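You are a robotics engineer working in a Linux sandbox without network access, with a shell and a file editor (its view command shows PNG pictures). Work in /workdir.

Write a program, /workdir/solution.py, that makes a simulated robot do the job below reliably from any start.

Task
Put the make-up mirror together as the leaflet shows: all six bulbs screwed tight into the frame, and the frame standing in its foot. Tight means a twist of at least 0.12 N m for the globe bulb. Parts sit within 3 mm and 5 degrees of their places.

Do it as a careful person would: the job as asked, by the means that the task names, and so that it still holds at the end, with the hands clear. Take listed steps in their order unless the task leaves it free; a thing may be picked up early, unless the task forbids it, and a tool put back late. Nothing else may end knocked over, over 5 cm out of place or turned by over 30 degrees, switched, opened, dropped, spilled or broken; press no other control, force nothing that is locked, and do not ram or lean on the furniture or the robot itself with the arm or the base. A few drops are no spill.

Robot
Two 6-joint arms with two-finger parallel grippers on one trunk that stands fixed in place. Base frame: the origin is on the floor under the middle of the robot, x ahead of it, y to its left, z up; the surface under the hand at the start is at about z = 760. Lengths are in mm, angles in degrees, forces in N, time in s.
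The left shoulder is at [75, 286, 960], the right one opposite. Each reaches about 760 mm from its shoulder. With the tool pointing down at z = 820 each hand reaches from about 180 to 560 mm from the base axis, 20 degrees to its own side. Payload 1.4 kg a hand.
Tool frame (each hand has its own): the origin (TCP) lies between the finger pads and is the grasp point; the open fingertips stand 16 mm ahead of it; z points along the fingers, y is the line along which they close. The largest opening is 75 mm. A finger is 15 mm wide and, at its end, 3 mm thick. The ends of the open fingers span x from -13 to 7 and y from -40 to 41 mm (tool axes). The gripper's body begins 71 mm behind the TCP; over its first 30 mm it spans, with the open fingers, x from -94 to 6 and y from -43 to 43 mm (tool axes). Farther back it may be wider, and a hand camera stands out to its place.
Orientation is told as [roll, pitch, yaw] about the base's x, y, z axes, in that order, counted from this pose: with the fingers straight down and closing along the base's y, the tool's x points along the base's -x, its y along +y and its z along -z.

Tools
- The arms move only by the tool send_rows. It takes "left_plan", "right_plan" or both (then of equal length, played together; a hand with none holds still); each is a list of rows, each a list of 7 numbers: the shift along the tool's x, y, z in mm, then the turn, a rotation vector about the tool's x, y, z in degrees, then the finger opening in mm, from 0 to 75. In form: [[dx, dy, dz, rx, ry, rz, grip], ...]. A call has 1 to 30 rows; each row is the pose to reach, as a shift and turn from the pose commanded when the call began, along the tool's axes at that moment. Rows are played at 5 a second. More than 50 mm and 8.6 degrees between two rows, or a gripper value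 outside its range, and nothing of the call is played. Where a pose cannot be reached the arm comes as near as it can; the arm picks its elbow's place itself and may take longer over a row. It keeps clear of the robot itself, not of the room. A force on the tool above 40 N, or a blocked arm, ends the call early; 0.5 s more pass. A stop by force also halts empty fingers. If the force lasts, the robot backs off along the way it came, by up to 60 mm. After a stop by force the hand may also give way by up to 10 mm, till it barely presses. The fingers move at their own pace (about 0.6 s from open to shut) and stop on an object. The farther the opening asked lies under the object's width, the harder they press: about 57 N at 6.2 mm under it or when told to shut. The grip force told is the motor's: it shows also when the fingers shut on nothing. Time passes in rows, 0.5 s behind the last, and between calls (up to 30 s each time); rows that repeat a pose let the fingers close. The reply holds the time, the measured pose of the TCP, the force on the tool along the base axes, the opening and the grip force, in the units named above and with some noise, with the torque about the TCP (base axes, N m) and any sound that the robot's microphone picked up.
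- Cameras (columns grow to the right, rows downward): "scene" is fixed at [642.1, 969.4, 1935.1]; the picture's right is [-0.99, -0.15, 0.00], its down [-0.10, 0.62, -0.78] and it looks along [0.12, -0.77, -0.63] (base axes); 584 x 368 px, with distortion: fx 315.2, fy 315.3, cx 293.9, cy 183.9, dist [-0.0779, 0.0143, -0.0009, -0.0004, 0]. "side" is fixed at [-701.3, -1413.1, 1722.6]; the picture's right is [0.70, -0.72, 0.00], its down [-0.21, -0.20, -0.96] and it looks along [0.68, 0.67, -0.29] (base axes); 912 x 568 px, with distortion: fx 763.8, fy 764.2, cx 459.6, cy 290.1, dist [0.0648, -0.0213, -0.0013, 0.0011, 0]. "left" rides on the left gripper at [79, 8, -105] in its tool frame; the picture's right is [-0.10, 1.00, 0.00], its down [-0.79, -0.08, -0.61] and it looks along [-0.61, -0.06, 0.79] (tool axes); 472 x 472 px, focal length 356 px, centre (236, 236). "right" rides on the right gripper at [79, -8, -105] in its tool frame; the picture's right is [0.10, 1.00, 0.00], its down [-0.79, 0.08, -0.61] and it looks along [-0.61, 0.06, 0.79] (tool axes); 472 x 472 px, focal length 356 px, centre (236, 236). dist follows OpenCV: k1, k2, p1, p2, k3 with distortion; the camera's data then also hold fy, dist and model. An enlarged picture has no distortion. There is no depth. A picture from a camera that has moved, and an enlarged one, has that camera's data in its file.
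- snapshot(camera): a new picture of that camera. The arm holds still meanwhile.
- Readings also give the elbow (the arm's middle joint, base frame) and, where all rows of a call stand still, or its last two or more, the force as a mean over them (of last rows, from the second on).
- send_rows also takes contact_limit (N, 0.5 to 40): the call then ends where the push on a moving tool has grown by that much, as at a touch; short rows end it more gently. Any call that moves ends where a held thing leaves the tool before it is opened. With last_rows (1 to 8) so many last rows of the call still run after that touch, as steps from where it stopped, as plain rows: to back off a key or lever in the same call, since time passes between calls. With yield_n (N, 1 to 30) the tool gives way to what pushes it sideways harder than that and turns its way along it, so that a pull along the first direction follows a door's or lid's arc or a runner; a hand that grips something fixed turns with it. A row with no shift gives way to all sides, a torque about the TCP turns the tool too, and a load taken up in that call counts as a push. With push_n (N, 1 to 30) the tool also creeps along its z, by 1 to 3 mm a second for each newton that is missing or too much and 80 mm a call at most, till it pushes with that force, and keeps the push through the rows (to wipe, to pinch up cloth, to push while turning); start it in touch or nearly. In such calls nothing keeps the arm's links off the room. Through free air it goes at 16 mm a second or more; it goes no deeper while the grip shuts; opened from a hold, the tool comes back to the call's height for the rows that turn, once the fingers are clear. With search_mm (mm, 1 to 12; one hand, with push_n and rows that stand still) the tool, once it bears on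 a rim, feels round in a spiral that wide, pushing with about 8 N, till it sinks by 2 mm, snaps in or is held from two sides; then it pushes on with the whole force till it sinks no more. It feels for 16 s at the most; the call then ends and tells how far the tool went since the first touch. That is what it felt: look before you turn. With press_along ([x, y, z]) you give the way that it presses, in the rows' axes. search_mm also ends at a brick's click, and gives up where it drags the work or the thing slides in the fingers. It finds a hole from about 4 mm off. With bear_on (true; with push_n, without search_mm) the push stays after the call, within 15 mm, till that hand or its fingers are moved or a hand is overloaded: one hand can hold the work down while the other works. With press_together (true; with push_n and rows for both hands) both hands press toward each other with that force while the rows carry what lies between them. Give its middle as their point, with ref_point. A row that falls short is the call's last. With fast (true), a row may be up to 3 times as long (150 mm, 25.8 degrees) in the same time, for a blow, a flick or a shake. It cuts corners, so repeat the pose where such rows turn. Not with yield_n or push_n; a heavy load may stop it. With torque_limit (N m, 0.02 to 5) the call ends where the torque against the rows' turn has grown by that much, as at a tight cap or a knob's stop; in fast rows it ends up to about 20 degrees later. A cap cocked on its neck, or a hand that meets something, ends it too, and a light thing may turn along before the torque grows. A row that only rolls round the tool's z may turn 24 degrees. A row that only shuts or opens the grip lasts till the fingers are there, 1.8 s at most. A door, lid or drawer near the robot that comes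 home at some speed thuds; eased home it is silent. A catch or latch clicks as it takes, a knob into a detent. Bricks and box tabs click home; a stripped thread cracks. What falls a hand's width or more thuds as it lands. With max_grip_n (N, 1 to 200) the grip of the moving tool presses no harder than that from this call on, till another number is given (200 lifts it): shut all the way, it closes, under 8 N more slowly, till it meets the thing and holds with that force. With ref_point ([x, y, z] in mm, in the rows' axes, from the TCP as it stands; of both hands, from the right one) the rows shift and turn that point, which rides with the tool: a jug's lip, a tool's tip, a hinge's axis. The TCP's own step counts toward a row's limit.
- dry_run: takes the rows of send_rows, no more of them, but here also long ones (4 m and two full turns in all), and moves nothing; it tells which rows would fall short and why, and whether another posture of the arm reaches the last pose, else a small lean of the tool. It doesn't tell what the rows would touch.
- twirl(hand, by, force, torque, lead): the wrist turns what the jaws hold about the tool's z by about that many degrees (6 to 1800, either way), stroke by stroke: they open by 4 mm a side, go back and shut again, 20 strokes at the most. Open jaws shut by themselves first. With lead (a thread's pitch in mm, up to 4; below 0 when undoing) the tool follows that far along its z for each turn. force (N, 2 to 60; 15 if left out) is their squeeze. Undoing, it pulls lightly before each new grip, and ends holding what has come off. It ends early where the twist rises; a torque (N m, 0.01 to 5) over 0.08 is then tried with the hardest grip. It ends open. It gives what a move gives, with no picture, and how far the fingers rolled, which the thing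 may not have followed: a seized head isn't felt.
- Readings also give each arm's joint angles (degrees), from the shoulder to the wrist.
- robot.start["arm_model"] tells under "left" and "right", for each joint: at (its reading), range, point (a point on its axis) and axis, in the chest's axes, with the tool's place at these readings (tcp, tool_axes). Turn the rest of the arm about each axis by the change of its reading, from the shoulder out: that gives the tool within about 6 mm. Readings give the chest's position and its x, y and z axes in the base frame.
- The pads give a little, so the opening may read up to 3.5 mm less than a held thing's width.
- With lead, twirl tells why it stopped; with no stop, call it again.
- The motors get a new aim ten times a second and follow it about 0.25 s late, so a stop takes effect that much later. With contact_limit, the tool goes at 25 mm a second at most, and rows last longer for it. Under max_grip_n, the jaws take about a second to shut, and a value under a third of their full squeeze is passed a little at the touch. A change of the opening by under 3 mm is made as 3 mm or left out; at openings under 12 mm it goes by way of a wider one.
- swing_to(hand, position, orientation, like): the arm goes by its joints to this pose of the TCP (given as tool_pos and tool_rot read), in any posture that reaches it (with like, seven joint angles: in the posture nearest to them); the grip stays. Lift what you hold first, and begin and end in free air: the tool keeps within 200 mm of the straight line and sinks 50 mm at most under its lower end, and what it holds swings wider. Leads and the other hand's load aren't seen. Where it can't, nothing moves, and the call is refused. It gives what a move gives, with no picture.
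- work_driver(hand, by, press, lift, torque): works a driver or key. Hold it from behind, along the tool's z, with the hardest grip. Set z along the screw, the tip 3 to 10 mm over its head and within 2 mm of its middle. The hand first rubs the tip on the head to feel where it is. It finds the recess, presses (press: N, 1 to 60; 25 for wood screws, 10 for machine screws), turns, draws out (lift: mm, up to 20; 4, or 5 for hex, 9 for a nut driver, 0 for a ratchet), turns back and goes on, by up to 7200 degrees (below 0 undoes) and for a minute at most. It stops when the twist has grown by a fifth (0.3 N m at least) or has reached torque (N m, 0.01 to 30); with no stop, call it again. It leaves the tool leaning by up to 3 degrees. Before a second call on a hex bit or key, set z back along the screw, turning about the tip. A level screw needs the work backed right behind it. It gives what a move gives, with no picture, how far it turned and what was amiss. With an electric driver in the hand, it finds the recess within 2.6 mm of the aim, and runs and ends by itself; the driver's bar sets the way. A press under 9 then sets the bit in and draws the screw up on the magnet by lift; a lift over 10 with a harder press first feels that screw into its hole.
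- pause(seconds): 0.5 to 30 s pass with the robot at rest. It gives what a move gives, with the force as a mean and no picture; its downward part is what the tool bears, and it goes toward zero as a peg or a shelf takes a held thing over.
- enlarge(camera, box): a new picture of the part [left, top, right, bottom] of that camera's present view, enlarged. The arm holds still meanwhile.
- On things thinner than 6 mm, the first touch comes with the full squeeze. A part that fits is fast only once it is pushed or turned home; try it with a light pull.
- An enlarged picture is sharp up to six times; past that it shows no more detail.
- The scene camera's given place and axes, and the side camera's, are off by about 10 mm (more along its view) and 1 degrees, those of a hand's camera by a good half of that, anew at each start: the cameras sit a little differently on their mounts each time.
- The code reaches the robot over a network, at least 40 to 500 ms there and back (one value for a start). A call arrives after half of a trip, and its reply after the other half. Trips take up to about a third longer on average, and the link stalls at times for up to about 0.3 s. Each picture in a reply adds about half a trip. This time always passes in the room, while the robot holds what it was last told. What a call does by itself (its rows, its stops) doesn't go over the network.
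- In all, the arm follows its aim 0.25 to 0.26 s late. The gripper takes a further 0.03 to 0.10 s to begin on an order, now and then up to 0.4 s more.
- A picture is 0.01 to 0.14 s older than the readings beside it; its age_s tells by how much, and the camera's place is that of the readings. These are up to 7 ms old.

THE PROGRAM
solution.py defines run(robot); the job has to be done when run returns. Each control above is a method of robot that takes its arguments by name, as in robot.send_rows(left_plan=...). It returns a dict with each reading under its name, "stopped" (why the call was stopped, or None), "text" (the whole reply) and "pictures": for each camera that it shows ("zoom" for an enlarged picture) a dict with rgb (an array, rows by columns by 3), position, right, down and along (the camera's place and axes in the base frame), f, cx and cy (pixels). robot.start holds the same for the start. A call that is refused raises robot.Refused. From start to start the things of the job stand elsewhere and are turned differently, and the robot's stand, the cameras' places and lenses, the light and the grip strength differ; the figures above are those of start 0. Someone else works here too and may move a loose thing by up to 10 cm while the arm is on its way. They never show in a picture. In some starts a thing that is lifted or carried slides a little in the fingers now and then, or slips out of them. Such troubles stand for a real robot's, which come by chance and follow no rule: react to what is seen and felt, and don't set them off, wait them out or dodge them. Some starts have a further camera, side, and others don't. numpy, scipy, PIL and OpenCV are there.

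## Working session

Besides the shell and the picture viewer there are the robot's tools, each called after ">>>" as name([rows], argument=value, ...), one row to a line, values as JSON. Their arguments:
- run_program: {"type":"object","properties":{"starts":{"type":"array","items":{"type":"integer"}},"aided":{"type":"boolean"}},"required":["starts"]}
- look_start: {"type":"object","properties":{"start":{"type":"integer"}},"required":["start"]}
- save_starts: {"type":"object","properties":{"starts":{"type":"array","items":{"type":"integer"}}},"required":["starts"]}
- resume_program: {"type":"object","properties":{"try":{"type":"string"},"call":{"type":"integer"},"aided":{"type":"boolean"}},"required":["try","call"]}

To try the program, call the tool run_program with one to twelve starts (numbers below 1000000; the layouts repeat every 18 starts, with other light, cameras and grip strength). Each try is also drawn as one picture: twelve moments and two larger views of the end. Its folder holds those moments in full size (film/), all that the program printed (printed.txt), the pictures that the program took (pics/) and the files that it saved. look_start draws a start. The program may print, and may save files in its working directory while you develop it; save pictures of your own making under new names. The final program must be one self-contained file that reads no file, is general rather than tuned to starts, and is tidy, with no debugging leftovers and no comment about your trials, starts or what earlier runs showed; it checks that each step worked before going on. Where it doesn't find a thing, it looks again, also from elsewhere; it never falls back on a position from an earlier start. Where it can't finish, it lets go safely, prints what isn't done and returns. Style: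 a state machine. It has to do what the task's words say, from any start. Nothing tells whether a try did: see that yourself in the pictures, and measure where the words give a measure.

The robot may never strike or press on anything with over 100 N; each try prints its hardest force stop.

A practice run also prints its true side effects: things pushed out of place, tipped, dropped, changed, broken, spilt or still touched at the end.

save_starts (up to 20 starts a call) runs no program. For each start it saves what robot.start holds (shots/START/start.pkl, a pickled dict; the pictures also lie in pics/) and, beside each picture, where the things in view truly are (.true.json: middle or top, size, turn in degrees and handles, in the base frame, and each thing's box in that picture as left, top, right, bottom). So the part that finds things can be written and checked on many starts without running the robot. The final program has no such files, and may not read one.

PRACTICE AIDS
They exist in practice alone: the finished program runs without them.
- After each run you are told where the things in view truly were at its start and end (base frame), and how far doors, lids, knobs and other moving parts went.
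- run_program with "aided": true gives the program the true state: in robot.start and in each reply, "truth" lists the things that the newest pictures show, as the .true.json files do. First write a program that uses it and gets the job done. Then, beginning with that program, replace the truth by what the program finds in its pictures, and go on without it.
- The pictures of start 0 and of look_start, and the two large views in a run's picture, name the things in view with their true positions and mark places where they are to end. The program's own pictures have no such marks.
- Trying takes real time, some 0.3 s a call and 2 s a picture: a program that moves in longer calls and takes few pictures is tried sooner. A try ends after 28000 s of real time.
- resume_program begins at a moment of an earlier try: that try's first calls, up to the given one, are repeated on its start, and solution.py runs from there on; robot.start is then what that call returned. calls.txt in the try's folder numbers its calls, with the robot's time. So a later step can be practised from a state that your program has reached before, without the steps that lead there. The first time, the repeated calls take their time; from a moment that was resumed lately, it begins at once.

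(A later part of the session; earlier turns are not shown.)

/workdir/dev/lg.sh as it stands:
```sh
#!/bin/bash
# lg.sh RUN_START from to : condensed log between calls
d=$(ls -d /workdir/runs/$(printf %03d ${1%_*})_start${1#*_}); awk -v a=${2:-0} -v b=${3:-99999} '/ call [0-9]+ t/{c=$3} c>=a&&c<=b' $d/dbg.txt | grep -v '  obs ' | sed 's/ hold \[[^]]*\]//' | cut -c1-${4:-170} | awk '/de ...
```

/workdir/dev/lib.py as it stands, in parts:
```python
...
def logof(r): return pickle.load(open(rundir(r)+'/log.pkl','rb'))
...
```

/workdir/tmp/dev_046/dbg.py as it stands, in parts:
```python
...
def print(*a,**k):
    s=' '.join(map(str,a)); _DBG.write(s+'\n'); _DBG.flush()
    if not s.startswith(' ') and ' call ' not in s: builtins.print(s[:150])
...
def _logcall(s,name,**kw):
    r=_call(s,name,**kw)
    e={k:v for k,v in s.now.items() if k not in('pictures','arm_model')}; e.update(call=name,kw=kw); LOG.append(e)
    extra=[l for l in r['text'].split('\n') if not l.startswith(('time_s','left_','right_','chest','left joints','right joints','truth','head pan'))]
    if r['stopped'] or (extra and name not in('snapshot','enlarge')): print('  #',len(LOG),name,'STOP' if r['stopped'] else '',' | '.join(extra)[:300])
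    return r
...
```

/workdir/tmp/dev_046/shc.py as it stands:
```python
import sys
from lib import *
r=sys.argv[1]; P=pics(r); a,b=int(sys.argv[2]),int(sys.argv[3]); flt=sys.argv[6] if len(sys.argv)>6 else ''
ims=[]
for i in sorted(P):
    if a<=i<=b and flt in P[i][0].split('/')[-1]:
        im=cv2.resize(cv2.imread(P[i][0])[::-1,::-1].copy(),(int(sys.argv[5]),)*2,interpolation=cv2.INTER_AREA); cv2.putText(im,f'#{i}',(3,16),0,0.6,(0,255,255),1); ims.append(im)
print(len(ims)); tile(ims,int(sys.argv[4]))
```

```bash
cd /workdir/dev && for s in 26 27 28 29 31; do echo "== $s"; ./lg.sh 50_$s 0 99999 130 | grep -v "^  #[0-9]* \(left\|right\) again\|picked\| put \|tongue\|lined\|shift\|watch\| bulb \[\|frame [0-9]" | cut -c1-170; done
```

```text
== 26
survey call 0 t 0.0 cpu 0
  #48 scan (-128,276,17 -172/-38) (-90,212,18 -82/1) (48,387,14 118/0) (-60,38,17 85/0) (-59,108,16 30/-21) (-114,-19,16 -150/0)
move_bulb call 48 t 96.9 cpu 21
  # 60 send_rows STOP stops so far: 1, the hardest at 40 N | stopped in row 1 (left hand): the force on the tool passed its limit 
move_bulb: stopped in row 1 (left hand): the force on the tool passed its limit at 40 N (the readings are from after the stop); th
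recover call 60 t 127.7 cpu 27
  # 61 send_rows  stops so far: 1, the hardest at 40 N
  # 62 swing_to  stops so far: 1, the hardest at 40 N
  # 63 send_rows  stops so far: 1, the hardest at 40 N
  # 64 send_rows  stops so far: 1, the hardest at 40 N
  # 65 swing_to  stops so far: 1, the hardest at 40 N
survey call 65 t 134.1 cpu 27
  # 66 send_rows  stops so far: 1, the hardest at 40 N
  # 67 send_rows  stops so far: 1, the hardest at 40 N
  # 69 send_rows  stops so far: 1, the hardest at 40 N
  # 71 send_rows  stops so far: 1, the hardest at 40 N
  # 72 send_rows  stops so far: 1, the hardest at 40 N
  # 74 send_rows  stops so far: 1, the hardest at 40 N
  # 76 send_rows  stops so far: 1, the hardest at 40 N
  # 77 send_rows  stops so far: 1, the hardest at 40 N
  # 79 send_rows  stops so far: 1, the hardest at 40 N
  # 81 send_rows  stops so far: 1, the hardest at 40 N
  # 83 send_rows  stops so far: 1, the hardest at 40 N
  # 85 send_rows  stops so far: 1, the hardest at 40 N
  # 87 send_rows  stops so far: 1, the hardest at 40 N
  # 89 send_rows  stops so far: 1, the hardest at 40 N
  # 91 send_rows  stops so far: 1, the hardest at 40 N
  # 93 send_rows  stops so far: 1, the hardest at 40 N
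  # 95 send_rows  stops so far: 1, the hardest at 40 N
  # 97 send_rows  stops so far: 1, the hardest at 40 N
  # 99 send_rows  stops so far: 1, the hardest at 40 N
  # 101 send_rows  stops so far: 1, the hardest at 40 N
  # 103 send_rows  stops so far: 1, the hardest at 40 N
  # 105 send_rows  stops so far: 1, the hardest at 40 N
  # 107 send_rows  stops so far: 1, the hardest at 40 N
  #108 scan (-89,211,17 -81/0) (-125,273,16 -178/-38) (48,386,13 119/0) (-61,38,18 86/0) (-60,108,18 30/-21) (-115,-20,17 -150/0)
move_bulb call 108 t 231.7 cpu 53
  # 109 send_rows  stops so far: 1, the hardest at 40 N
  # 111 send_rows  stops so far: 1, the hardest at 40 N
  # 113 send_rows  stops so far: 1, the hardest at 40 N
  # 115 send_rows  stops so far: 1, the hardest at 40 N
  # 117 send_rows  stops so far: 1, the hardest at 40 N
  # 118 send_rows  stops so far: 1, the hardest at 40 N
  # 119 send_rows  stops so far: 1, the hardest at 40 N
  # 120 send_rows  stops so far: 1, the hardest at 40 N
  # 121 send_rows  stops so far: 1, the hardest at 40 N
  # 123 send_rows  stops so far: 1, the hardest at 40 N
  # 125 send_rows  stops so far: 1, the hardest at 40 N
  # 126 send_rows  stops so far: 1, the hardest at 40 N
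  # 127 send_rows  stops so far: 1, the hardest at 40 N
  # 128 send_rows  stops so far: 1, the hardest at 40 N
  # 129 send_rows  stops so far: 1, the hardest at 40 N
  # 130 swing_to  stops so far: 1, the hardest at 40 N
  # 131 send_rows  stops so far: 1, the hardest at 40 N
  # 132 send_rows  stops so far: 1, the hardest at 40 N
  # 134 send_rows  stops so far: 1, the hardest at 40 N
move_bulb call 135 t 293.8 cpu 69
  # 136 send_rows  stops so far: 1, the hardest at 40 N
  # 138 send_rows  stops so far: 1, the hardest at 40 N
  # 140 send_rows  stops so far: 1, the hardest at 40 N
  # 142 send_rows  stops so far: 1, the hardest at 40 N
  # 144 send_rows  stops so far: 1, the hardest at 40 N
  # 145 send_rows  stops so far: 1, the hardest at 40 N
  # 146 send_rows  stops so far: 1, the hardest at 40 N
  # 147 send_rows  stops so far: 1, the hardest at 40 N
  # 148 send_rows  stops so far: 1, the hardest at 40 N
  # 150 send_rows  stops so far: 1, the hardest at 40 N
  # 152 send_rows  stops so far: 1, the hardest at 40 N
  # 153 send_rows  stops so far: 1, the hardest at 40 N
  # 154 send_rows  stops so far: 1, the hardest at 40 N
  # 155 send_rows  stops so far: 1, the hardest at 40 N
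  # 156 swing_to  stops so far: 1, the hardest at 40 N
  # 157 send_rows  stops so far: 1, the hardest at 40 N
  # 158 send_rows  stops so far: 1, the hardest at 40 N
  # 160 send_rows  stops so far: 1, the hardest at 40 N
move_bulb call 161 t 353.5 cpu 81
  # 162 send_rows  stops so far: 1, the hardest at 40 N
  # 164 send_rows  stops so far: 1, the hardest at 40 N
  # 166 send_rows  stops so far: 1, the hardest at 40 N
  # 168 send_rows  stops so far: 1, the hardest at 40 N
  # 170 send_rows  stops so far: 1, the hardest at 40 N
  # 171 send_rows  stops so far: 1, the hardest at 40 N
  # 172 send_rows  stops so far: 1, the hardest at 40 N
  # 173 send_rows  stops so far: 1, the hardest at 40 N
  # 174 send_rows  stops so far: 1, the hardest at 40 N
  # 176 send_rows  stops so far: 1, the hardest at 40 N
  # 178 send_rows  stops so far: 1, the hardest at 40 N
  # 179 send_rows  stops so far: 1, the hardest at 40 N
  # 180 send_rows  stops so far: 1, the hardest at 40 N
  # 181 send_rows  stops so far: 1, the hardest at 40 N
  # 182 swing_to  stops so far: 1, the hardest at 40 N
  # 183 send_rows  stops so far: 1, the hardest at 40 N
  # 184 send_rows  stops so far: 1, the hardest at 40 N
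  # 186 send_rows  stops so far: 1, the hardest at 40 N
move_bulb call 187 t 417.1 cpu 91
  # 188 send_rows  stops so far: 1, the hardest at 40 N
  # 190 send_rows  stops so far: 1, the hardest at 40 N
  # 192 send_rows  stops so far: 1, the hardest at 40 N
  # 194 send_rows  stops so far: 1, the hardest at 40 N
  # 196 send_rows  stops so far: 1, the hardest at 40 N
  # 197 send_rows  stops so far: 1, the hardest at 40 N
  # 198 send_rows  stops so far: 1, the hardest at 40 N
  # 200 send_rows  stops so far: 1, the hardest at 40 N
  # 202 send_rows  stops so far: 1, the hardest at 40 N
  # 203 send_rows  stops so far: 1, the hardest at 40 N
  # 204 send_rows  stops so far: 1, the hardest at 40 N
  # 205 send_rows  stops so far: 1, the hardest at 40 N
  # 206 swing_to  stops so far: 1, the hardest at 40 N
  # 207 send_rows  stops so far: 1, the hardest at 40 N
  # 208 send_rows  stops so far: 1, the hardest at 40 N
  # 210 send_rows  stops so far: 1, the hardest at 40 N
move_bulb call 211 t 471.3 cpu 103
  # 212 send_rows  stops so far: 1, the hardest at 40 N
  # 214 send_rows  stops so far: 1, the hardest at 40 N
  # 216 send_rows  stops so far: 1, the hardest at 40 N
  # 218 send_rows  stops so far: 1, the hardest at 40 N
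  # 220 send_rows  stops so far: 1, the hardest at 40 N
  # 221 send_rows  stops so far: 1, the hardest at 40 N
  # 222 send_rows  stops so far: 1, the hardest at 40 N
  # 223 send_rows  stops so far: 1, the hardest at 40 N
  # 225 send_rows  stops so far: 1, the hardest at 40 N
  # 226 send_rows  stops so far: 1, the hardest at 40 N
  # 228 send_rows  stops so far: 1, the hardest at 40 N
  # 229 send_rows  stops so far: 1, the hardest at 40 N
  # 230 send_rows  stops so far: 1, the hardest at 40 N
  # 231 send_rows  stops so far: 1, the hardest at 40 N
  # 232 send_rows  stops so far: 1, the hardest at 40 N
  # 233 swing_to  stops so far: 1, the hardest at 40 N
  # 234 send_rows  stops so far: 1, the hardest at 40 N
  # 235 send_rows  stops so far: 1, the hardest at 40 N
  # 237 send_rows  stops so far: 1, the hardest at 40 N
move_bulb call 238 t 537.5 cpu 115
  # 239 send_rows  stops so far: 1, the hardest at 40 N
  # 241 send_rows  stops so far: 1, the hardest at 40 N
  # 243 send_rows  stops so far: 1, the hardest at 40 N
  # 245 send_rows  stops so far: 1, the hardest at 40 N
  # 247 send_rows  stops so far: 1, the hardest at 40 N
  # 248 send_rows  stops so far: 1, the hardest at 40 N
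  # 249 send_rows  stops so far: 1, the hardest at 40 N
  # 250 send_rows  stops so far: 1, the hardest at 40 N
  # 251 send_rows  stops so far: 1, the hardest at 40 N
  # 253 send_rows  stops so far: 1, the hardest at 40 N
  # 255 send_rows  stops so far: 1, the hardest at 40 N
  # 256 send_rows  stops so far: 1, the hardest at 40 N
  # 257 send_rows  stops so far: 1, the hardest at 40 N
  # 258 send_rows  stops so far: 1, the hardest at 40 N
  # 259 send_rows  stops so far: 1, the hardest at 40 N
  # 260 swing_to  stops so far: 1, the hardest at 40 N
  # 261 send_rows  stops so far: 1, the hardest at 40 N
  # 262 send_rows  stops so far: 1, the hardest at 40 N
  # 264 send_rows  stops so far: 1, the hardest at 40 N
take_frame call 265 t 599.5 cpu 124
  # 266 send_rows  stops so far: 1, the hardest at 40 N
  # 267 send_rows  stops so far: 1, the hardest at 40 N
  # 269 send_rows  stops so far: 1, the hardest at 40 N
  # 271 send_rows  stops so far: 1, the hardest at 40 N
  # 273 send_rows  stops so far: 1, the hardest at 40 N
  # 275 send_rows  stops so far: 1, the hardest at 40 N
  # 276 send_rows  stops so far: 1, the hardest at 40 N
  # 277 send_rows  stops so far: 1, the hardest at 40 N
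  # 278 send_rows  stops so far: 1, the hardest at 40 N
  # 279 send_rows  stops so far: 1, the hardest at 40 N
  # 280 send_rows  stops so far: 1, the hardest at 40 N
  # 282 send_rows  stops so far: 1, the hardest at 40 N
  # 284 send_rows  stops so far: 1, the hardest at 40 N
  # 285 send_rows  stops so far: 1, the hardest at 40 N
stand_frame call 286 t 641.1 cpu 126
  # 287 send_rows  stops so far: 1, the hardest at 40 N
  # 290 send_rows  stops so far: 1, the hardest at 40 N
  # 293 send_rows  stops so far: 1, the hardest at 40 N
  # 294 send_rows  stops so far: 1, the hardest at 40 N
  # 295 send_rows  stops so far: 1, the hardest at 40 N
  # 296 send_rows  stops so far: 1, the hardest at 40 N
  # 299 send_rows  stops so far: 1, the hardest at 40 N
  # 300 send_rows  stops so far: 1, the hardest at 40 N
  # 303 send_rows  stops so far: 1, the hardest at 40 N
  # 304 send_rows  stops so far: 1, the hardest at 40 N
  # 309 swing_to  stops so far: 1, the hardest at 40 N
  # 310 send_rows  stops so far: 1, the hardest at 40 N
  # 313 swing_to  stops so far: 1, the hardest at 40 N
  # 314 send_rows  stops so far: 1, the hardest at 40 N
  # 317 swing_to  stops so far: 1, the hardest at 40 N
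  # 318 send_rows  stops so far: 1, the hardest at 40 N
  # 321 send_rows  stops so far: 1, the hardest at 40 N
  # 322 swing_to  stops so far: 1, the hardest at 40 N
  # 323 send_rows  stops so far: 1, the hardest at 40 N
  # 324 send_rows  stops so far: 1, the hardest at 40 N
  # 325 send_rows  stops so far: 1, the hardest at 40 N
  #326 standing [-0.15 -0.75  0.71 -2.96  1.55  0.61]
fetch call 326 t 702.4 cpu 130
  # 327 send_rows  stops so far: 1, the hardest at 40 N
  # 329 send_rows  stops so far: 1, the hardest at 40 N
  # 331 send_rows  stops so far: 1, the hardest at 40 N
  # 333 send_rows  stops so far: 1, the hardest at 40 N
  # 335 send_rows  stops so far: 1, the hardest at 40 N
  # 336 send_rows  stops so far: 1, the hardest at 40 N
  # 337 send_rows  stops so far: 1, the hardest at 40 N
  # 339 send_rows  stops so far: 1, the hardest at 40 N
  # 341 send_rows  stops so far: 1, the hardest at 40 N
start_bulb call 341 t 736.1 cpu 133
  # 342 send_rows  stops so far: 1, the hardest at 40 N
  # 344 send_rows  stops so far: 1, the hardest at 40 N
  # 346 send_rows  stops so far: 1, the hardest at 40 N
  # 350 send_rows  stops so far: 1, the hardest at 40 N
  # 351 send_rows  stops so far: 1, the hardest at 40 N
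  # 352 send_rows  stops so far: 1, the hardest at 40 N
  # 353 send_rows  stops so far: 1, the hardest at 40 N
  # 357 send_rows  stops so far: 1, the hardest at 40 N
  # 358 send_rows  stops so far: 1, the hardest at 40 N
  # 359 send_rows  stops so far: 1, the hardest at 40 N
  # 360 send_rows  stops so far: 1, the hardest at 40 N
  # 364 send_rows  stops so far: 1, the hardest at 40 N
  # 368 send_rows  stops so far: 1, the hardest at 40 N
  # 372 send_rows  stops so far: 1, the hardest at 40 N
try_bulb call 372 t 774.5 cpu 136
  # 373 send_rows  stops so far: 1, the hardest at 40 N
  #375 stays True [29.43 -0.04  0.74] frame came 2.8
  # 376 send_rows  stops so far: 1, the hardest at 40 N
  # 377 send_rows  stops so far: 1, the hardest at 40 N
  # 378 swing_to  stops so far: 1, the hardest at 40 N
screw call 379 t 782.8 cpu 137
  # 381 send_rows  stops so far: 1, the hardest at 40 N
  # 383 send_rows  stops so far: 1, the hardest at 40 N
  # 385 send_rows  stops so far: 1, the hardest at 40 N
  # 386 send_rows  stops so far: 1, the hardest at 40 N
28.7   # 389 send_rows  stops so far: 1, the hardest at 40 N
  # 390 send_rows  stops so far: 1, the hardest at 40 N
  # 391 send_rows  stops so far: 1, the hardest at 40 N
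  # 392 swing_to  stops so far: 1, the hardest at 40 N
  # 394 send_rows  stops so far: 1, the hardest at 40 N
  # 396 send_rows  stops so far: 1, the hardest at 40 N
  # 397 send_rows  stops so far: 1, the hardest at 40 N
  # 398 send_rows  stops so far: 1, the hardest at 40 N
  # 399 send_rows  stops so far: 1, the hardest at 40 N
  # 400 send_rows  stops so far: 1, the hardest at 40 N
  # 401 swing_to  stops so far: 1, the hardest at 40 N
  # 403 send_rows  stops so far: 1, the hardest at 40 N
  # 405 send_rows  stops so far: 1, the hardest at 40 N
  # 406 send_rows  stops so far: 1, the hardest at 40 N
  # 407 send_rows  stops so far: 1, the hardest at 40 N
  # 408 send_rows  stops so far: 1, the hardest at 40 N
  # 409 send_rows  stops so far: 1, the hardest at 40 N
  # 410 swing_to  stops so far: 1, the hardest at 40 N
  # 412 send_rows  stops so far: 1, the hardest at 40 N
  # 414 send_rows  stops so far: 1, the hardest at 40 N
  # 415 send_rows  stops so far: 1, the hardest at 40 N
26.4   # 418 send_rows  stops so far: 1, the hardest at 40 N
  # 419 send_rows  stops so far: 1, the hardest at 40 N
  # 420 send_rows  stops so far: 1, the hardest at 40 N
  # 421 swing_to  stops so far: 1, the hardest at 40 N
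  # 423 send_rows  stops so far: 1, the hardest at 40 N
  # 425 send_rows  stops so far: 1, the hardest at 40 N
  # 426 send_rows  stops so far: 1, the hardest at 40 N
  # 427 send_rows  stops so far: 1, the hardest at 40 N
  # 428 send_rows  stops so far: 1, the hardest at 40 N
  # 429 send_rows  stops so far: 1, the hardest at 40 N
  # 430 swing_to  stops so far: 1, the hardest at 40 N
  # 432 send_rows  stops so far: 1, the hardest at 40 N
  # 434 send_rows  stops so far: 1, the hardest at 40 N
  # 435 send_rows  stops so far: 1, the hardest at 40 N
  # 436 send_rows  stops so far: 1, the hardest at 40 N
  # 437 send_rows  stops so far: 1, the hardest at 40 N
  # 438 send_rows  stops so far: 1, the hardest at 40 N
  # 439 swing_to  stops so far: 1, the hardest at 40 N
  # 441 send_rows  stops so far: 1, the hardest at 40 N
  # 443 send_rows  stops so far: 1, the hardest at 40 N
  # 444 send_rows  stops so far: 1, the hardest at 40 N
24.6   # 447 send_rows  stops so far: 1, the hardest at 40 N
  # 448 send_rows  stops so far: 1, the hardest at 40 N
  # 449 send_rows  stops so far: 1, the hardest at 40 N
< truncated lines 272-843 >
...40 N
  # 1300 send_rows  stops so far: 1, the hardest at 40 N
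24.1   # 1304 send_rows  stops so far: 1, the hardest at 40 N
  # 1305 send_rows  stops so far: 1, the hardest at 40 N
  # 1306 send_rows  stops so far: 1, the hardest at 40 N
  # 1307 swing_to  stops so far: 1, the hardest at 40 N
  # 1309 send_rows  stops so far: 1, the hardest at 40 N
  # 1311 send_rows  stops so far: 1, the hardest at 40 N
  # 1312 send_rows  stops so far: 1, the hardest at 40 N
23.5   # 1315 send_rows  stops so far: 1, the hardest at 40 N
  # 1316 send_rows  stops so far: 1, the hardest at 40 N
  # 1317 send_rows  stops so far: 1, the hardest at 40 N
  # 1318 swing_to  stops so far: 1, the hardest at 40 N
  # 1320 send_rows  stops so far: 1, the hardest at 40 N
  # 1322 send_rows  stops so far: 1, the hardest at 40 N
  # 1323 send_rows  stops so far: 1, the hardest at 40 N
22.9   # 1326 send_rows  stops so far: 1, the hardest at 40 N
  # 1327 send_rows  stops so far: 1, the hardest at 40 N
  # 1328 send_rows  left hand out of reach, approached as far as the arm can: row 1 (row 1: the arm can't take that pose from this
  # 1329 swing_to  stops so far: 1, the hardest at 40 N
  # 1330 swing_to  stops so far: 1, the hardest at 40 N
  # 1332 send_rows  stops so far: 1, the hardest at 40 N
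  # 1334 send_rows  stops so far: 1, the hardest at 40 N
  # 1335 send_rows  stops so far: 1, the hardest at 40 N
22.4   # 1338 send_rows  stops so far: 1, the hardest at 40 N
  # 1339 send_rows  stops so far: 1, the hardest at 40 N
  # 1340 send_rows  left hand out of reach, approached as far as the arm can: row 1 (row 1: the arm can't take that pose from this
  # 1341 swing_to  stops so far: 1, the hardest at 40 N
  # 1342 swing_to  stops so far: 1, the hardest at 40 N
  # 1344 send_rows  stops so far: 1, the hardest at 40 N
  # 1346 send_rows  stops so far: 1, the hardest at 40 N
  # 1347 send_rows  stops so far: 1, the hardest at 40 N
22.4   # 1350 send_rows  stops so far: 1, the hardest at 40 N
  # 1351 send_rows  stops so far: 1, the hardest at 40 N
  # 1352 send_rows  left hand out of reach, approached as far as the arm can: row 1 (row 1: the arm can't take that pose from this
  # 1353 swing_to  stops so far: 1, the hardest at 40 N
  # 1354 swing_to  stops so far: 1, the hardest at 40 N
  # 1355 send_rows  stops so far: 1, the hardest at 40 N
  #1355 twists [0.17 0.15 0.16 0.13 0.15 0.17 0.12 0.17 0.13 0.23 0.36 0.39]
check call 1355 t 2476.4 cpu 206
  # 1356 send_rows  stops so far: 1, the hardest at 40 N
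  # 1357 send_rows  stops so far: 1, the hardest at 40 N
  #1358 standing [ 0.32 -2.1   0.3  -6.44  0.1   0.42]
  # 1359 send_rows  stops so far: 1, the hardest at 40 N
The mirror stands in its foot, with all six bulbs tight.
== 27
survey call 0 t 0.0 cpu 0
  #48 scan (-83,330,17 142/-19) (-98,167,17 -124/-18) (77,114,16 89/-19) (61,360,13 134/0) (-94,3,15 -152/1) (-72,88,16 80/0)
move_bulb call 48 t 89.5 cpu 19
move_bulb call 73 t 144.6 cpu 29
move_bulb call 100 t 200.8 cpu 40
move_bulb call 124 t 257.0 cpu 54
move_bulb call 151 t 317.2 cpu 68
take_frame call 178 t 377.1 cpu 77
stand_frame call 197 t 413.5 cpu 79
  #228 standing [ 0.3  -1.65  0.61 -5.73  0.3   0.55]
fetch call 228 t 458.3 cpu 81
start_bulb call 245 t 494.6 cpu 84
try_bulb call 262 t 515.0 cpu 87
  #265 stays True [30.24  0.25  0.32] frame came 0.7
screw call 269 t 522.8 cpu 87
28.7 26.6 24.6 24.1 23.5 22.6 22.2   #382 twists [0.07 0.15 0.2  0.19 0.13 0.13 0.24 0.19 0.18 0.34 0.4 ]
fetch call 382 t 707.8 cpu 93
start_bulb call 398 t 744.4 cpu 97
try_bulb call 425 t 777.4 cpu 99
  #428 stays True [31.41 -0.56  1.2 ] frame came 3.6
screw call 432 t 785.4 cpu 100
28.4 26.6 24.8 24.0 23.4 22.8 22.4 22.1   #551 twists [0.16 0.17 0.17 0.16 0.17 0.18 0.15 0.17 0.18 0.27 0.34 0.39]
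fetch call 551 t 977.1 cpu 105
start_bulb call 567 t 1014.3 cpu 108
try_bulb call 598 t 1052.0 cpu 110
  #601 stays True [30.93 -0.67  0.71] frame came 2.2
screw call 605 t 1060.3 cpu 111
29.1 27.0 25.0 24.3 23.7 23.0   #704 twists [0.16 0.16 0.16 0.14 0.13 0.19 0.21 0.16 0.17 0.43]
fetch call 704 t 1222.3 cpu 116
start_bulb call 720 t 1261.2 cpu 119
try_bulb call 738 t 1283.0 cpu 121
  #741 stays True [29.98 -0.12  0.71] frame came 0.3
screw call 745 t 1290.9 cpu 122
28.6 26.8 24.8 24.1 23.5 22.7 22.4 22.3 22.3 22.4 22.4 22.4 22.3 22.3   #938 twists [0.16 0.1  0.05 0.15 0.1  0.16 0.2  0.16 0.24 0.32 0.25 0.1  0.16 0.29 0.27 0.25 0.33 
fetch call 938 t 1598.8 cpu 131
start_bulb call 956 t 1636.5 cpu 134
try_bulb call 975 t 1660.3 cpu 136
  #978 stays True [28.69 -0.15  0.64] frame came 0.7
screw call 982 t 1668.4 cpu 137
28.7 26.7 24.7 24.1 23.5 22.8 22.3 22.3   #1109 twists [0.14 0.1  0.09 0.07 0.16 0.12 0.08 0.09 0.13 0.26 0.24 0.34]
fetch call 1109 t 1875.9 cpu 143
move_bulb call 1114 t 1887.4 cpu 148
fetch call 1141 t 1941.3 cpu 156
start_bulb call 1158 t 1976.3 cpu 160
try_bulb call 1186 t 2010.4 cpu 164
  #1189 stays True [25.92 -0.35  0.48] frame came 5.7
screw call 1193 t 2018.6 cpu 164
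28.8 26.8 24.9 24.1 23.6 22.9 22.4   #1309 twists [0.14 0.2  0.12 0.13 0.15 0.13 0.15 0.11 0.14 0.22 0.39]
check call 1309 t 2206.5 cpu 169
  #1312 standing [ 0.24 -2.04  0.26 -7.53  0.81  1.1 ]
The mirror stands in its foot, with all six bulbs tight.
== 28
survey call 0 t 0.0 cpu 0
  #50 scan (-119,248,17 48/-18) (-81,316,16 -102/-1) (-40,383,17 148/-19) (57,344,14 10/-19) (-143,117,6 -88/-15) (-89,-73,23 155/
move_bulb call 50 t 100.0 cpu 22
move_bulb call 77 t 159.9 cpu 33
move_bulb call 104 t 218.7 cpu 46
move_bulb call 129 t 279.4 cpu 59
move_bulb call 155 t 335.4 cpu 74
move_bulb call 182 t 403.2 cpu 85
take_frame call 209 t 459.7 cpu 93
stand_frame call 228 t 497.0 cpu 95
  #258 standing [ 0.1  -1.22  0.78 -4.76  0.71  0.61]
fetch call 258 t 541.3 cpu 97
start_bulb call 275 t 575.6 cpu 101
try_bulb call 292 t 596.1 cpu 103
  #295 stays True [30.88  0.12  0.05] frame came 0.3
screw call 299 t 604.9 cpu 104
28.5 26.5 24.7 24.2 23.4 22.8 22.3 22.2   #423 twists [0.19 0.04 0.21 0.17 0.15 0.12 0.14 0.16 0.18 0.3  0.33 0.34]
fetch call 423 t 810.3 cpu 110
start_bulb call 441 t 850.8 cpu 113
try_bulb call 458 t 870.6 cpu 115
  #461 stays True [30.41  0.22  0.39] frame came 1.0
screw call 465 t 878.8 cpu 116
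28.5 26.8 24.7 24.2 23.5 22.9 22.1 22.4 22.2 22.3 22.4 22.3   #631 twists [0.19 0.16 0.2  0.15 0.14 0.14 0.08 0.14 0.16 0.3  0.29 0.1  0.3  0.24 0.3  0.4 ]
fetch call 631 t 1149.3 cpu 123
start_bulb call 647 t 1184.2 cpu 126
try_bulb call 680 t 1225.5 cpu 130
  #683 stays True [30.74 -0.28  0.36] frame came -0.1
screw call 687 t 1234.3 cpu 130
29.0 27.0 24.9 24.3 23.7 23.0 22.6 22.5 22.5 22.5 22.5 22.5 22.6 22.7 22.5 22.5 screw: the bulb is not where it should be
recover call 898 t 1569.8 cpu 140
survey call 903 t 1575.8 cpu 140
  #911 standing [-0.01 -2.42  0.59 -7.69  1.52  1.35]
  #927 scan (-33,295,31 -36/-13) (35,231,32 -19/-15) (37,296,29 -23/-13)
screw call 927 t 1625.9 cpu 148
22.8 22.7 22.6 22.6   #978 twists [0.18 0.18 0.12 0.15 0.1  0.17 0.14 0.15 0.19 0.17 0.28 0.1  0.25 0.23 0.33 0.28 0.18 0.3  0.25 0.2  0.21 0.24 0.37 
move_bulb call 978 t 1706.8 cpu 154
fetch call 1003 t 1758.2 cpu 162
start_bulb call 1020 t 1791.4 cpu 165
try_bulb call 1055 t 1836.2 cpu 170
  #1058 stays False [39.97 -1.85 -4.45] frame came -1.9
  #1061 stays False [49.65 -2.87 -5.64] frame came -2.1
start_bulb call 1062 t 1842.4 cpu 171
try_bulb call 1092 t 1881.3 cpu 176
  #1095 stays False [38.07  1.11  1.04] frame came -6.3
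  #1098 stays False [51.68  1.18  8.51] frame came -6.5
start_bulb call 1099 t 1888.7 cpu 177
try_bulb call 1129 t 1930.2 cpu 181
  #1132 stays False [33.03 -0.34 -1.42] frame came 0.4
  #1135 stays False [47.13  1.44  6.49] frame came 0.3
try_bulb: the thread does not catch
recover call 1136 t 1937.8 cpu 182
survey call 1154 t 1972.3 cpu 186
  #1161 standing [-0.36 -2.04 -1.3  -7.36  2.39  1.39]
  #1183 scan (-34,295,32 -36/-14) (35,231,33 -19/-15) (-35,228,31 -7/-16)
fetch call 1183 t 2029.5 cpu 194
start_bulb call 1199 t 2060.2 cpu 197
try_bulb call 1228 t 2094.7 cpu 200
  #1231 stays True [30.14 -0.27  0.35] frame came 1.0
screw call 1235 t 2103.4 cpu 200
28.8 26.9 24.9 24.2 23.6 23.0 22.5 22.4 22.4 22.4   #1381 twists [0.16 0.16 0.18 0.17 0.15 0.11 0.15 0.12 0.16 0.16 0.28 0.23 0.25 0.43]
fetch call 1381 t 2343.7 cpu 207
start_bulb call 1397 t 2378.7 cpu 211
try_bulb call 1425 t 2412.5 cpu 215
  #1428 stays True [29.5  -0.24  0.36] frame came 0.8
screw call 1432 t 2421.4 cpu 216
28.7 26.7 24.8 24.1 23.5 22.8 22.3 22.4 22.3 22.3 22.3 22.3 22.3 22.4 22.4 22.3 22.4 22.4 22.4 22.4 22.4 22.4   #1712 twists [0.1  0.17 0.08 0.14 0.16 0.16 0.14 0.13 0.13
fetch call 1712 t 2869.3 cpu 232
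start_bulb call 1728 t 2904.2 cpu 236
try_bulb call 1752 t 2935.6 cpu 239
  #1755 stays True [30.6  -0.23 -0.05] frame came 1.9
screw call 1759 t 2945.0 cpu 240
28.7 26.8 24.8 24.2 23.5 22.9 22.4 22.4 22.5   #1895 twists [0.14 0.16 0.14 0.14 0.15 0.08 0.11 0.16 0.14 0.25 0.29 0.28 0.4 ]
check call 1895 t 3170.7 cpu 247
  #1898 standing [-0.09 -1.98  0.   -6.67  1.55  1.46]
The mirror stands in its foot, with all six bulbs tight.
== 29
survey call 0 t 0.0 cpu 0
  #48 scan (-82,134,15 100/1) (-16,372,16 6/1) (-125,330,16 -8/0) (109,318,12 -66/-17) (89,377,16 -137/-18) (-60,42,17 43/-1)
move_bulb call 48 t 93.8 cpu 21
move_bulb call 72 t 145.9 cpu 32
move_bulb call 99 t 199.3 cpu 43
move_bulb call 122 t 250.6 cpu 57
move_bulb call 148 t 308.3 cpu 69
move_bulb call 173 t 360.3 cpu 78
take_frame call 198 t 410.3 cpu 84
stand_frame call 218 t 447.9 cpu 86
  #251 standing [ 0.27 -1.45  0.83 -4.77  0.03  0.43]
fetch call 251 t 495.6 cpu 89
start_bulb call 267 t 531.1 cpu 92
try_bulb call 286 t 554.4 cpu 94
  #289 stays True [30.22 -0.11  0.19] frame came -0.4
screw call 293 t 561.8 cpu 95
28.4 26.8 24.7 24.1 23.5 22.6 22.1 22.1 22.1 22.2 22.3 22.2   #459 twists [0.14 0.22 0.17 0.21 0.22 0.19 0.21 0.15 0.16 0.17 0.12 0.24 0.17 0.36 0.36 0.41]
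fetch call 459 t 822.2 cpu 103
start_bulb call 475 t 857.4 cpu 106
try_bulb call 499 t 886.5 cpu 108
  #502 stays True [29.67  0.04  0.33] frame came 2.0
screw call 506 t 894.4 cpu 109
28.7 26.9 24.9 24.3 23.5 22.9 22.3 22.5 22.4 22.4   # 653 send_rows  left hand out of reach, approached as far as the arm can: row 1 (row 1: the arm can't take that pose 
  #656 twists [0.18 0.22 0.15 0.06 0.17 0.2  0.16 0.2  0.21 0.15 0.31 0.26 0.28 0.44]
fetch call 656 t 1131.5 cpu 114
move_bulb call 661 t 1144.5 cpu 119
fetch call 688 t 1197.0 cpu 127
start_bulb call 705 t 1232.3 cpu 130
try_bulb call 737 t 1270.6 cpu 134
  #740 stays True [28.39 -0.39  0.26] frame came 4.6
screw call 744 t 1279.0 cpu 134
28.9 26.9 25.1 24.4 23.8 23.1 22.6   # 856 send_rows  left hand out of reach, approached as far as the arm can: row 1 (row 1: the arm can't take that pose from this 
22.6   # 868 send_rows  left hand out of reach, approached as far as the arm can: row 1 (row 1: the arm can't take that pose from this 
  #871 twists [0.14 0.21 0.2  0.1  0.19 0.22 0.21 0.14 0.24 0.29 0.39 0.34]
fetch call 871 t 1480.9 cpu 140
start_bulb call 887 t 1516.4 cpu 143
try_bulb call 905 t 1535.7 cpu 146
  #908 stays True [31.33 -0.75  0.68] frame came 1.4
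screw call 912 t 1543.7 cpu 146
28.9 27.5 26.2 24.7 24.2 23.7 23.3 22.8 22.3 22.3 22.3 22.3   #1099 twists [0.07 0.05 0.11 0.15 0.11 0.12 0.16 0.18 0.17 0.15 0.03 0.17 0.07 0.29 0.3  0.13 0.33 0.43]
fetch call 1099 t 1816.9 cpu 155
start_bulb call 1117 t 1856.5 cpu 159
try_bulb call 1136 t 1879.1 cpu 162
  #1139 stays True [30.52 -0.52  0.96] frame came 0.9
screw call 1143 t 1887.1 cpu 163
28.8 27.0 25.3 23.6 23.0 22.5   #1266 twists [0.16 0.02 0.05 0.15 0.08 0.07 0.13 0.1  0.05 0.08 0.22 0.36]
fetch call 1266 t 2083.3 cpu 167
start_bulb call 1284 t 2124.9 cpu 171
try_bulb call 1308 t 2152.6 cpu 173
  #1311 stays True [29.35 -0.62  0.13] frame came 4.1
screw call 1315 t 2160.6 cpu 174
28.9 27.0 24.9 24.3 23.8 23.0   # 1418 send_rows  left hand out of reach, approached as far as the arm can: row 1 (row 1: the arm can't take that pose from this
22.6   # 1430 send_rows  left hand out of reach, approached as far as the arm can: row 1 (row 1: the arm can't take that pose from this
22.6   #1444 twists [0.12 0.1  0.16 0.11 0.11 0.12 0.17 0.11 0.13 0.3  0.34 0.32]
check call 1444 t 2365.8 cpu 179
  #1447 standing [ 0.45 -2.17  1.08 -6.87  0.13  1.44]
The mirror stands in its foot, with all six bulbs tight.
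== 31
survey call 0 t 0.0 cpu 0
  #52 scan (-84,177,16 -116/-18) (-83,269,17 -104/-1) (-38,350,16 43/-18) (-24,58,15 154/0) (-12,-27,14 78/-18) (-112,64,17 -177/-
move_bulb call 52 t 106.3 cpu 23
move_bulb call 79 t 169.9 cpu 35
move_bulb call 105 t 227.5 cpu 48
move_bulb call 132 t 289.8 cpu 63
move_bulb call 159 t 355.0 cpu 77
move_bulb call 184 t 419.0 cpu 90
move_bulb call 208 t 473.4 cpu 103
move_bulb call 233 t 538.0 cpu 118
take_frame call 259 t 597.5 cpu 126
stand_frame call 280 t 641.5 cpu 128
  #310 standing [ 0.01 -1.32  0.58 -4.39  0.41  0.42]
fetch call 310 t 690.7 cpu 131
start_bulb call 327 t 728.2 cpu 134
try_bulb call 368 t 785.4 cpu 138
  #371 stays True [29.82  0.11  0.1 ] frame came 1.9
screw call 375 t 794.0 cpu 139
28.7 26.6 24.6 24.0 23.3 22.7 22.1 22.1   #497 twists [0.15 0.19 0.17 0.19 0.17 0.22 0.22 0.14 0.16 0.19 0.32 0.38]
fetch call 497 t 1011.0 cpu 144
start_bulb call 515 t 1053.1 cpu 147
try_bulb call 533 t 1078.7 cpu 149
  #536 stays True [29.71  0.21  0.24] frame came 3.7
screw call 540 t 1087.8 cpu 150
28.6 26.6 24.7 24.0 23.4 22.8 22.4 22.3   #664 twists [0.17 0.2  0.17 0.15 0.19 0.21 0.17 0.18 0.18 0.35 0.35 0.37]
fetch call 664 t 1308.5 cpu 156
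start_bulb call 680 t 1347.8 cpu 159
try_bulb call 702 t 1376.5 cpu 162
  #705 stays True [30.96 -0.53  0.55] frame came 1.7
screw call 709 t 1385.7 cpu 162
29.0 27.0 25.1 24.4 23.8 23.1 22.8 22.7   #834 twists [0.13 0.19 0.19 0.11 0.15 0.18 0.17 0.15 0.16 0.32 0.3  0.46]
fetch call 834 t 1608.1 cpu 168
move_bulb call 839 t 1622.3 cpu 174
fetch call 865 t 1681.8 cpu 183
start_bulb call 880 t 1715.6 cpu 186
try_bulb call 899 t 1742.5 cpu 188
  #902 stays True [29.6  -0.4   0.38] frame came -2.2
screw call 906 t 1751.5 cpu 189
28.7 26.7 24.8 24.1 23.5 22.9 22.4 22.4 22.3 22.3   #1055 twists [0.16 0.17 0.09 0.09 0.16 0.16 0.2  0.11 0.21 0.31 0.34 0.28 0.36 0.4 ]
fetch call 1055 t 2015.9 cpu 197
start_bulb call 1071 t 2052.4 cpu 199
try_bulb call 1099 t 2089.6 cpu 202
  #1102 stays True [29.6  -0.22 -0.1 ] frame came 7.2
screw call 1106 t 2098.6 cpu 202
28.7 26.7 24.7 24.1 23.4 22.8 22.2 22.3   #1233 twists [0.15 0.12 0.09 0.13 0.11 0.09 0.11 0.12 0.14 0.26 0.28 0.29]
fetch call 1233 t 2325.1 cpu 208
start_bulb call 1249 t 2363.5 cpu 212
try_bulb call 1275 t 2398.8 cpu 215
  #1278 stays True [30.36 -0.31  0.01] frame came 5.8
screw call 1282 t 2408.1 cpu 215
28.7 26.8 24.8 24.1 23.5 22.9   #1386 twists [0.13 0.08 0.11 0.12 0.15 0.14 0.13 0.17 0.15 0.38]
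check call 1386 t 2596.9 cpu 221
  #1389 standing [ 0.2  -1.72  0.18 -6.92  1.02  1.44]
The mirror stands in its foot, with all six bulbs tight.
```

```bash
cd /workdir/dev && sed -i "s/'truth','head pan'))\]/'truth','head pan','stops so far'))]/" dbg.py && sed -i "s/| grep -v '  obs '/| grep -v '  obs \\\\|stops so far: [0-9]*, the hardest at [0-9]* N$'/" lg.sh && cat lg.sh && grep -n "# 60 " ../runs/050_start26/dbg.txt | cut -c1-400; ./lg.sh 50_26 48 60; cat > t41.py <<'E'
from lib import *
L=logof('50_26')
for i in range(52,66):
    e=L[i-1]; print(i,e['call'],e['time_s'],e['left_tool_pos'],e['left_tool_rot'],e['left_ft_force'],e['left_opening'],e['left_grasp_force'],len(e['kw'].get('left_plan',[])),e['left_joint angles'])
print(L[59]['text'][:900] if 'text' in L[59] else '')
E
python3 t41.py; python3 shc.py 50_26 52 70 4 400
```

```text
#!/bin/bash
# lg.sh RUN_START from to : condensed log between calls
d=$(ls -d /workdir/runs/$(printf %03d ${1%_*})_start${1#*_}); awk -v a=${2:-0} -v b=${3:-99999} '/ call [0-9]+ t/{c=$3} c>=a&&c<=b' $d/dbg.txt | grep -v '  obs \|stops so far: [0-9]*, the hardest at [0-9]* N$' | sed 's/ hold \[[^]]*\]//' | cut -c1-${4:-170} | awk '/depth/{printf "%s ",$3; next} {print}'
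5:  # 60 send_rows STOP stops so far: 1, the hardest at 40 N | stopped in row 1 (left hand): the force on the tool passed its limit at 40 N (the readings are from after the stop); the commanded pose is now the measured one
move_bulb call 48 t 96.9 cpu 21
  #52 left again (-90,212,18 -82/1) (-89,212,16 -81/0)
  # 60 send_rows STOP stops so far: 1, the hardest at 40 N | stopped in row 1 (left hand): the force on the tool passed its limit at 40 N (the readings are from after the
move_bulb: stopped in row 1 (left hand): the force on the tool passed its limit at 40 N (the readings are from after the stop); the commanded pose is now the measured one
recover call 60 t 127.7 cpu 27
52 snapshot 109.3 [282.4, 114.8, 885.4] [-4.2, -30.2, 9.4] [2.5, -2.4, 0.9] 74.9 0.0 0 [45.8, -5.6, 0.0, 133.6, 30.1, 111.7, 49.8]
53 send_rows 117.9 [316.2, 137.8, 851.5] [2.1, -19.8, -62.6] [-4.1, 1.4, 0.5] 46.0 0.0 15 [31.9, 6.1, 0.0, 128.6, 27.1, 81.8, -29.1]
54 snapshot 117.9 [316.2, 137.8, 851.5] [2.1, -19.8, -62.6] [-4.1, 1.4, 0.5] 46.0 0.0 0 [31.9, 6.1, 0.0, 128.6, 27.1, 81.8, -29.1]
55 send_rows 120.5 [322.2, 131.0, 813.0] [1.2, -19.8, -62.8] [-0.6, 0.0, 0.9] 46.0 0.1 7 [32.0, 13.4, 0.0, 130.3, 18.5, 81.0, -29.2]
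56 snapshot 120.5 [322.2, 131.0, 813.0] [1.2, -19.8, -62.8] [-0.6, 0.0, 0.9] 46.0 0.1 0 [32.0, 13.4, 0.0, 130.3, 18.5, 81.0, -29.2]
57 send_rows 123.2 [322.7, 127.8, 804.8] [1.5, -19.5, -62.0] [-5.9, 4.2, 12.9] 45.6 0.1 8 [32.7, 15.1, 0.0, 130.4, 16.6, 81.9, -27.8]
58 send_rows 125.0 [322.7, 127.5, 804.0] [1.7, -19.2, -62.0] [-6.8, 5.4, 17.0] 45.6 0.0 5 [33.0, 15.4, 0.0, 130.2, 16.6, 82.4, -27.6]
59 send_rows 126.6 [323.0, 127.1, 803.5] [1.8, -18.9, -62.0] [-8.5, 5.8, 22.4] 45.6 0.1 5 [33.0, 15.7, 0.0, 130.0, 16.8, 82.5, -27.5]
60 send_rows 127.7 [323.5, 129.8, 805.3] [2.0, -18.3, -62.0] [0.4, 1.1, 2.0] 39.4 0.2 1 [32.8, 15.5, 0.0, 129.7, 17.7, 82.9, -27.8]
61 send_rows 128.8 [322.2, 128.7, 805.6] [1.4, -18.6, -61.8] [-1.3, 1.2, 4.6] 46.4 0.1 1 [32.8, 15.5, 0.0, 129.6, 17.9, 82.3, -27.7]
62 swing_to 129.8 [322.0, 128.4, 805.9] [1.3, -18.6, -61.9] [-0.6, 0.3, 0.2] 46.4 0.1 0 [32.8, 15.4, 0.0, 129.6, 18.0, 82.2, -27.7]
63 send_rows 132.3 [314.6, 140.5, 855.9] [1.4, -18.2, -61.8] [-1.4, -1.5, -3.0] 46.4 0.0 9 [31.8, 6.3, 0.0, 126.9, 30.2, 82.2, -28.7]
64 send_rows 133.2 [314.7, 140.5, 856.0] [1.4, -18.3, -61.8] [-0.6, -1.0, -3.6] 46.4 0.1 0 [31.8, 6.3, 0.0, 126.9, 30.2, 82.2, -28.7]
65 swing_to 134.1 [314.8, 140.5, 856.1] [1.4, -18.3, -61.8] [-0.8, -0.3, -1.8] 46.4 0.1 0 [31.8, 6.3, 0.0, 126.9, 30.2, 82.2, -28.7]
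time_s: 127.7
left_tool_pos: [323.5, 129.8, 805.3]
left_tool_rot: [2.0, -18.3, -62.0]
left_ft_force: [0.4, 1.1, 2.0]
left_mean force: [-7.71, 4.42, 22.8]
left_moment: [0.08, 0.05, -0.01]
left_opening: 39.4
left_grasp_force: 0.2
left_joint angles: [32.8, 15.5, 0.0, 129.7, 17.7, 82.9, -27.8]
left_elbow: [136.1, 251.1, 1213.9]
right_tool_pos: [330.7, -401.0, 1028.0]
right_tool_rot: [1.2, -24.8, -5.0]
right_ft_force: [0.3, 0.2, -0.2]
right_mean force: [0.86, -0.8, 0.48]
right_moment: [-0.03, 0.02, 0.01]
right_opening: 74.9
right_grasp_force: 0.0
right_joint angles: [-22.9, -7.9, 0.0, 101.6, 62.9, 81.5, -16.4]
right_elbow: [45.0, -294.1, 1222.0]
left joints allow a turn about the tool's z of: [90.0, -150.0]
chest position: [-0.0, -0.0, 960.0]
chest axes: [[1.0, 0.0, 0.0], [0.0, 1.0, 0.0], [0.0, 0.0, 1.0]]
head pan, tilt: [-0.9, 62.4]
stops so far: 1, the hardest at 40 N
stopped in row 1 (left
5
```

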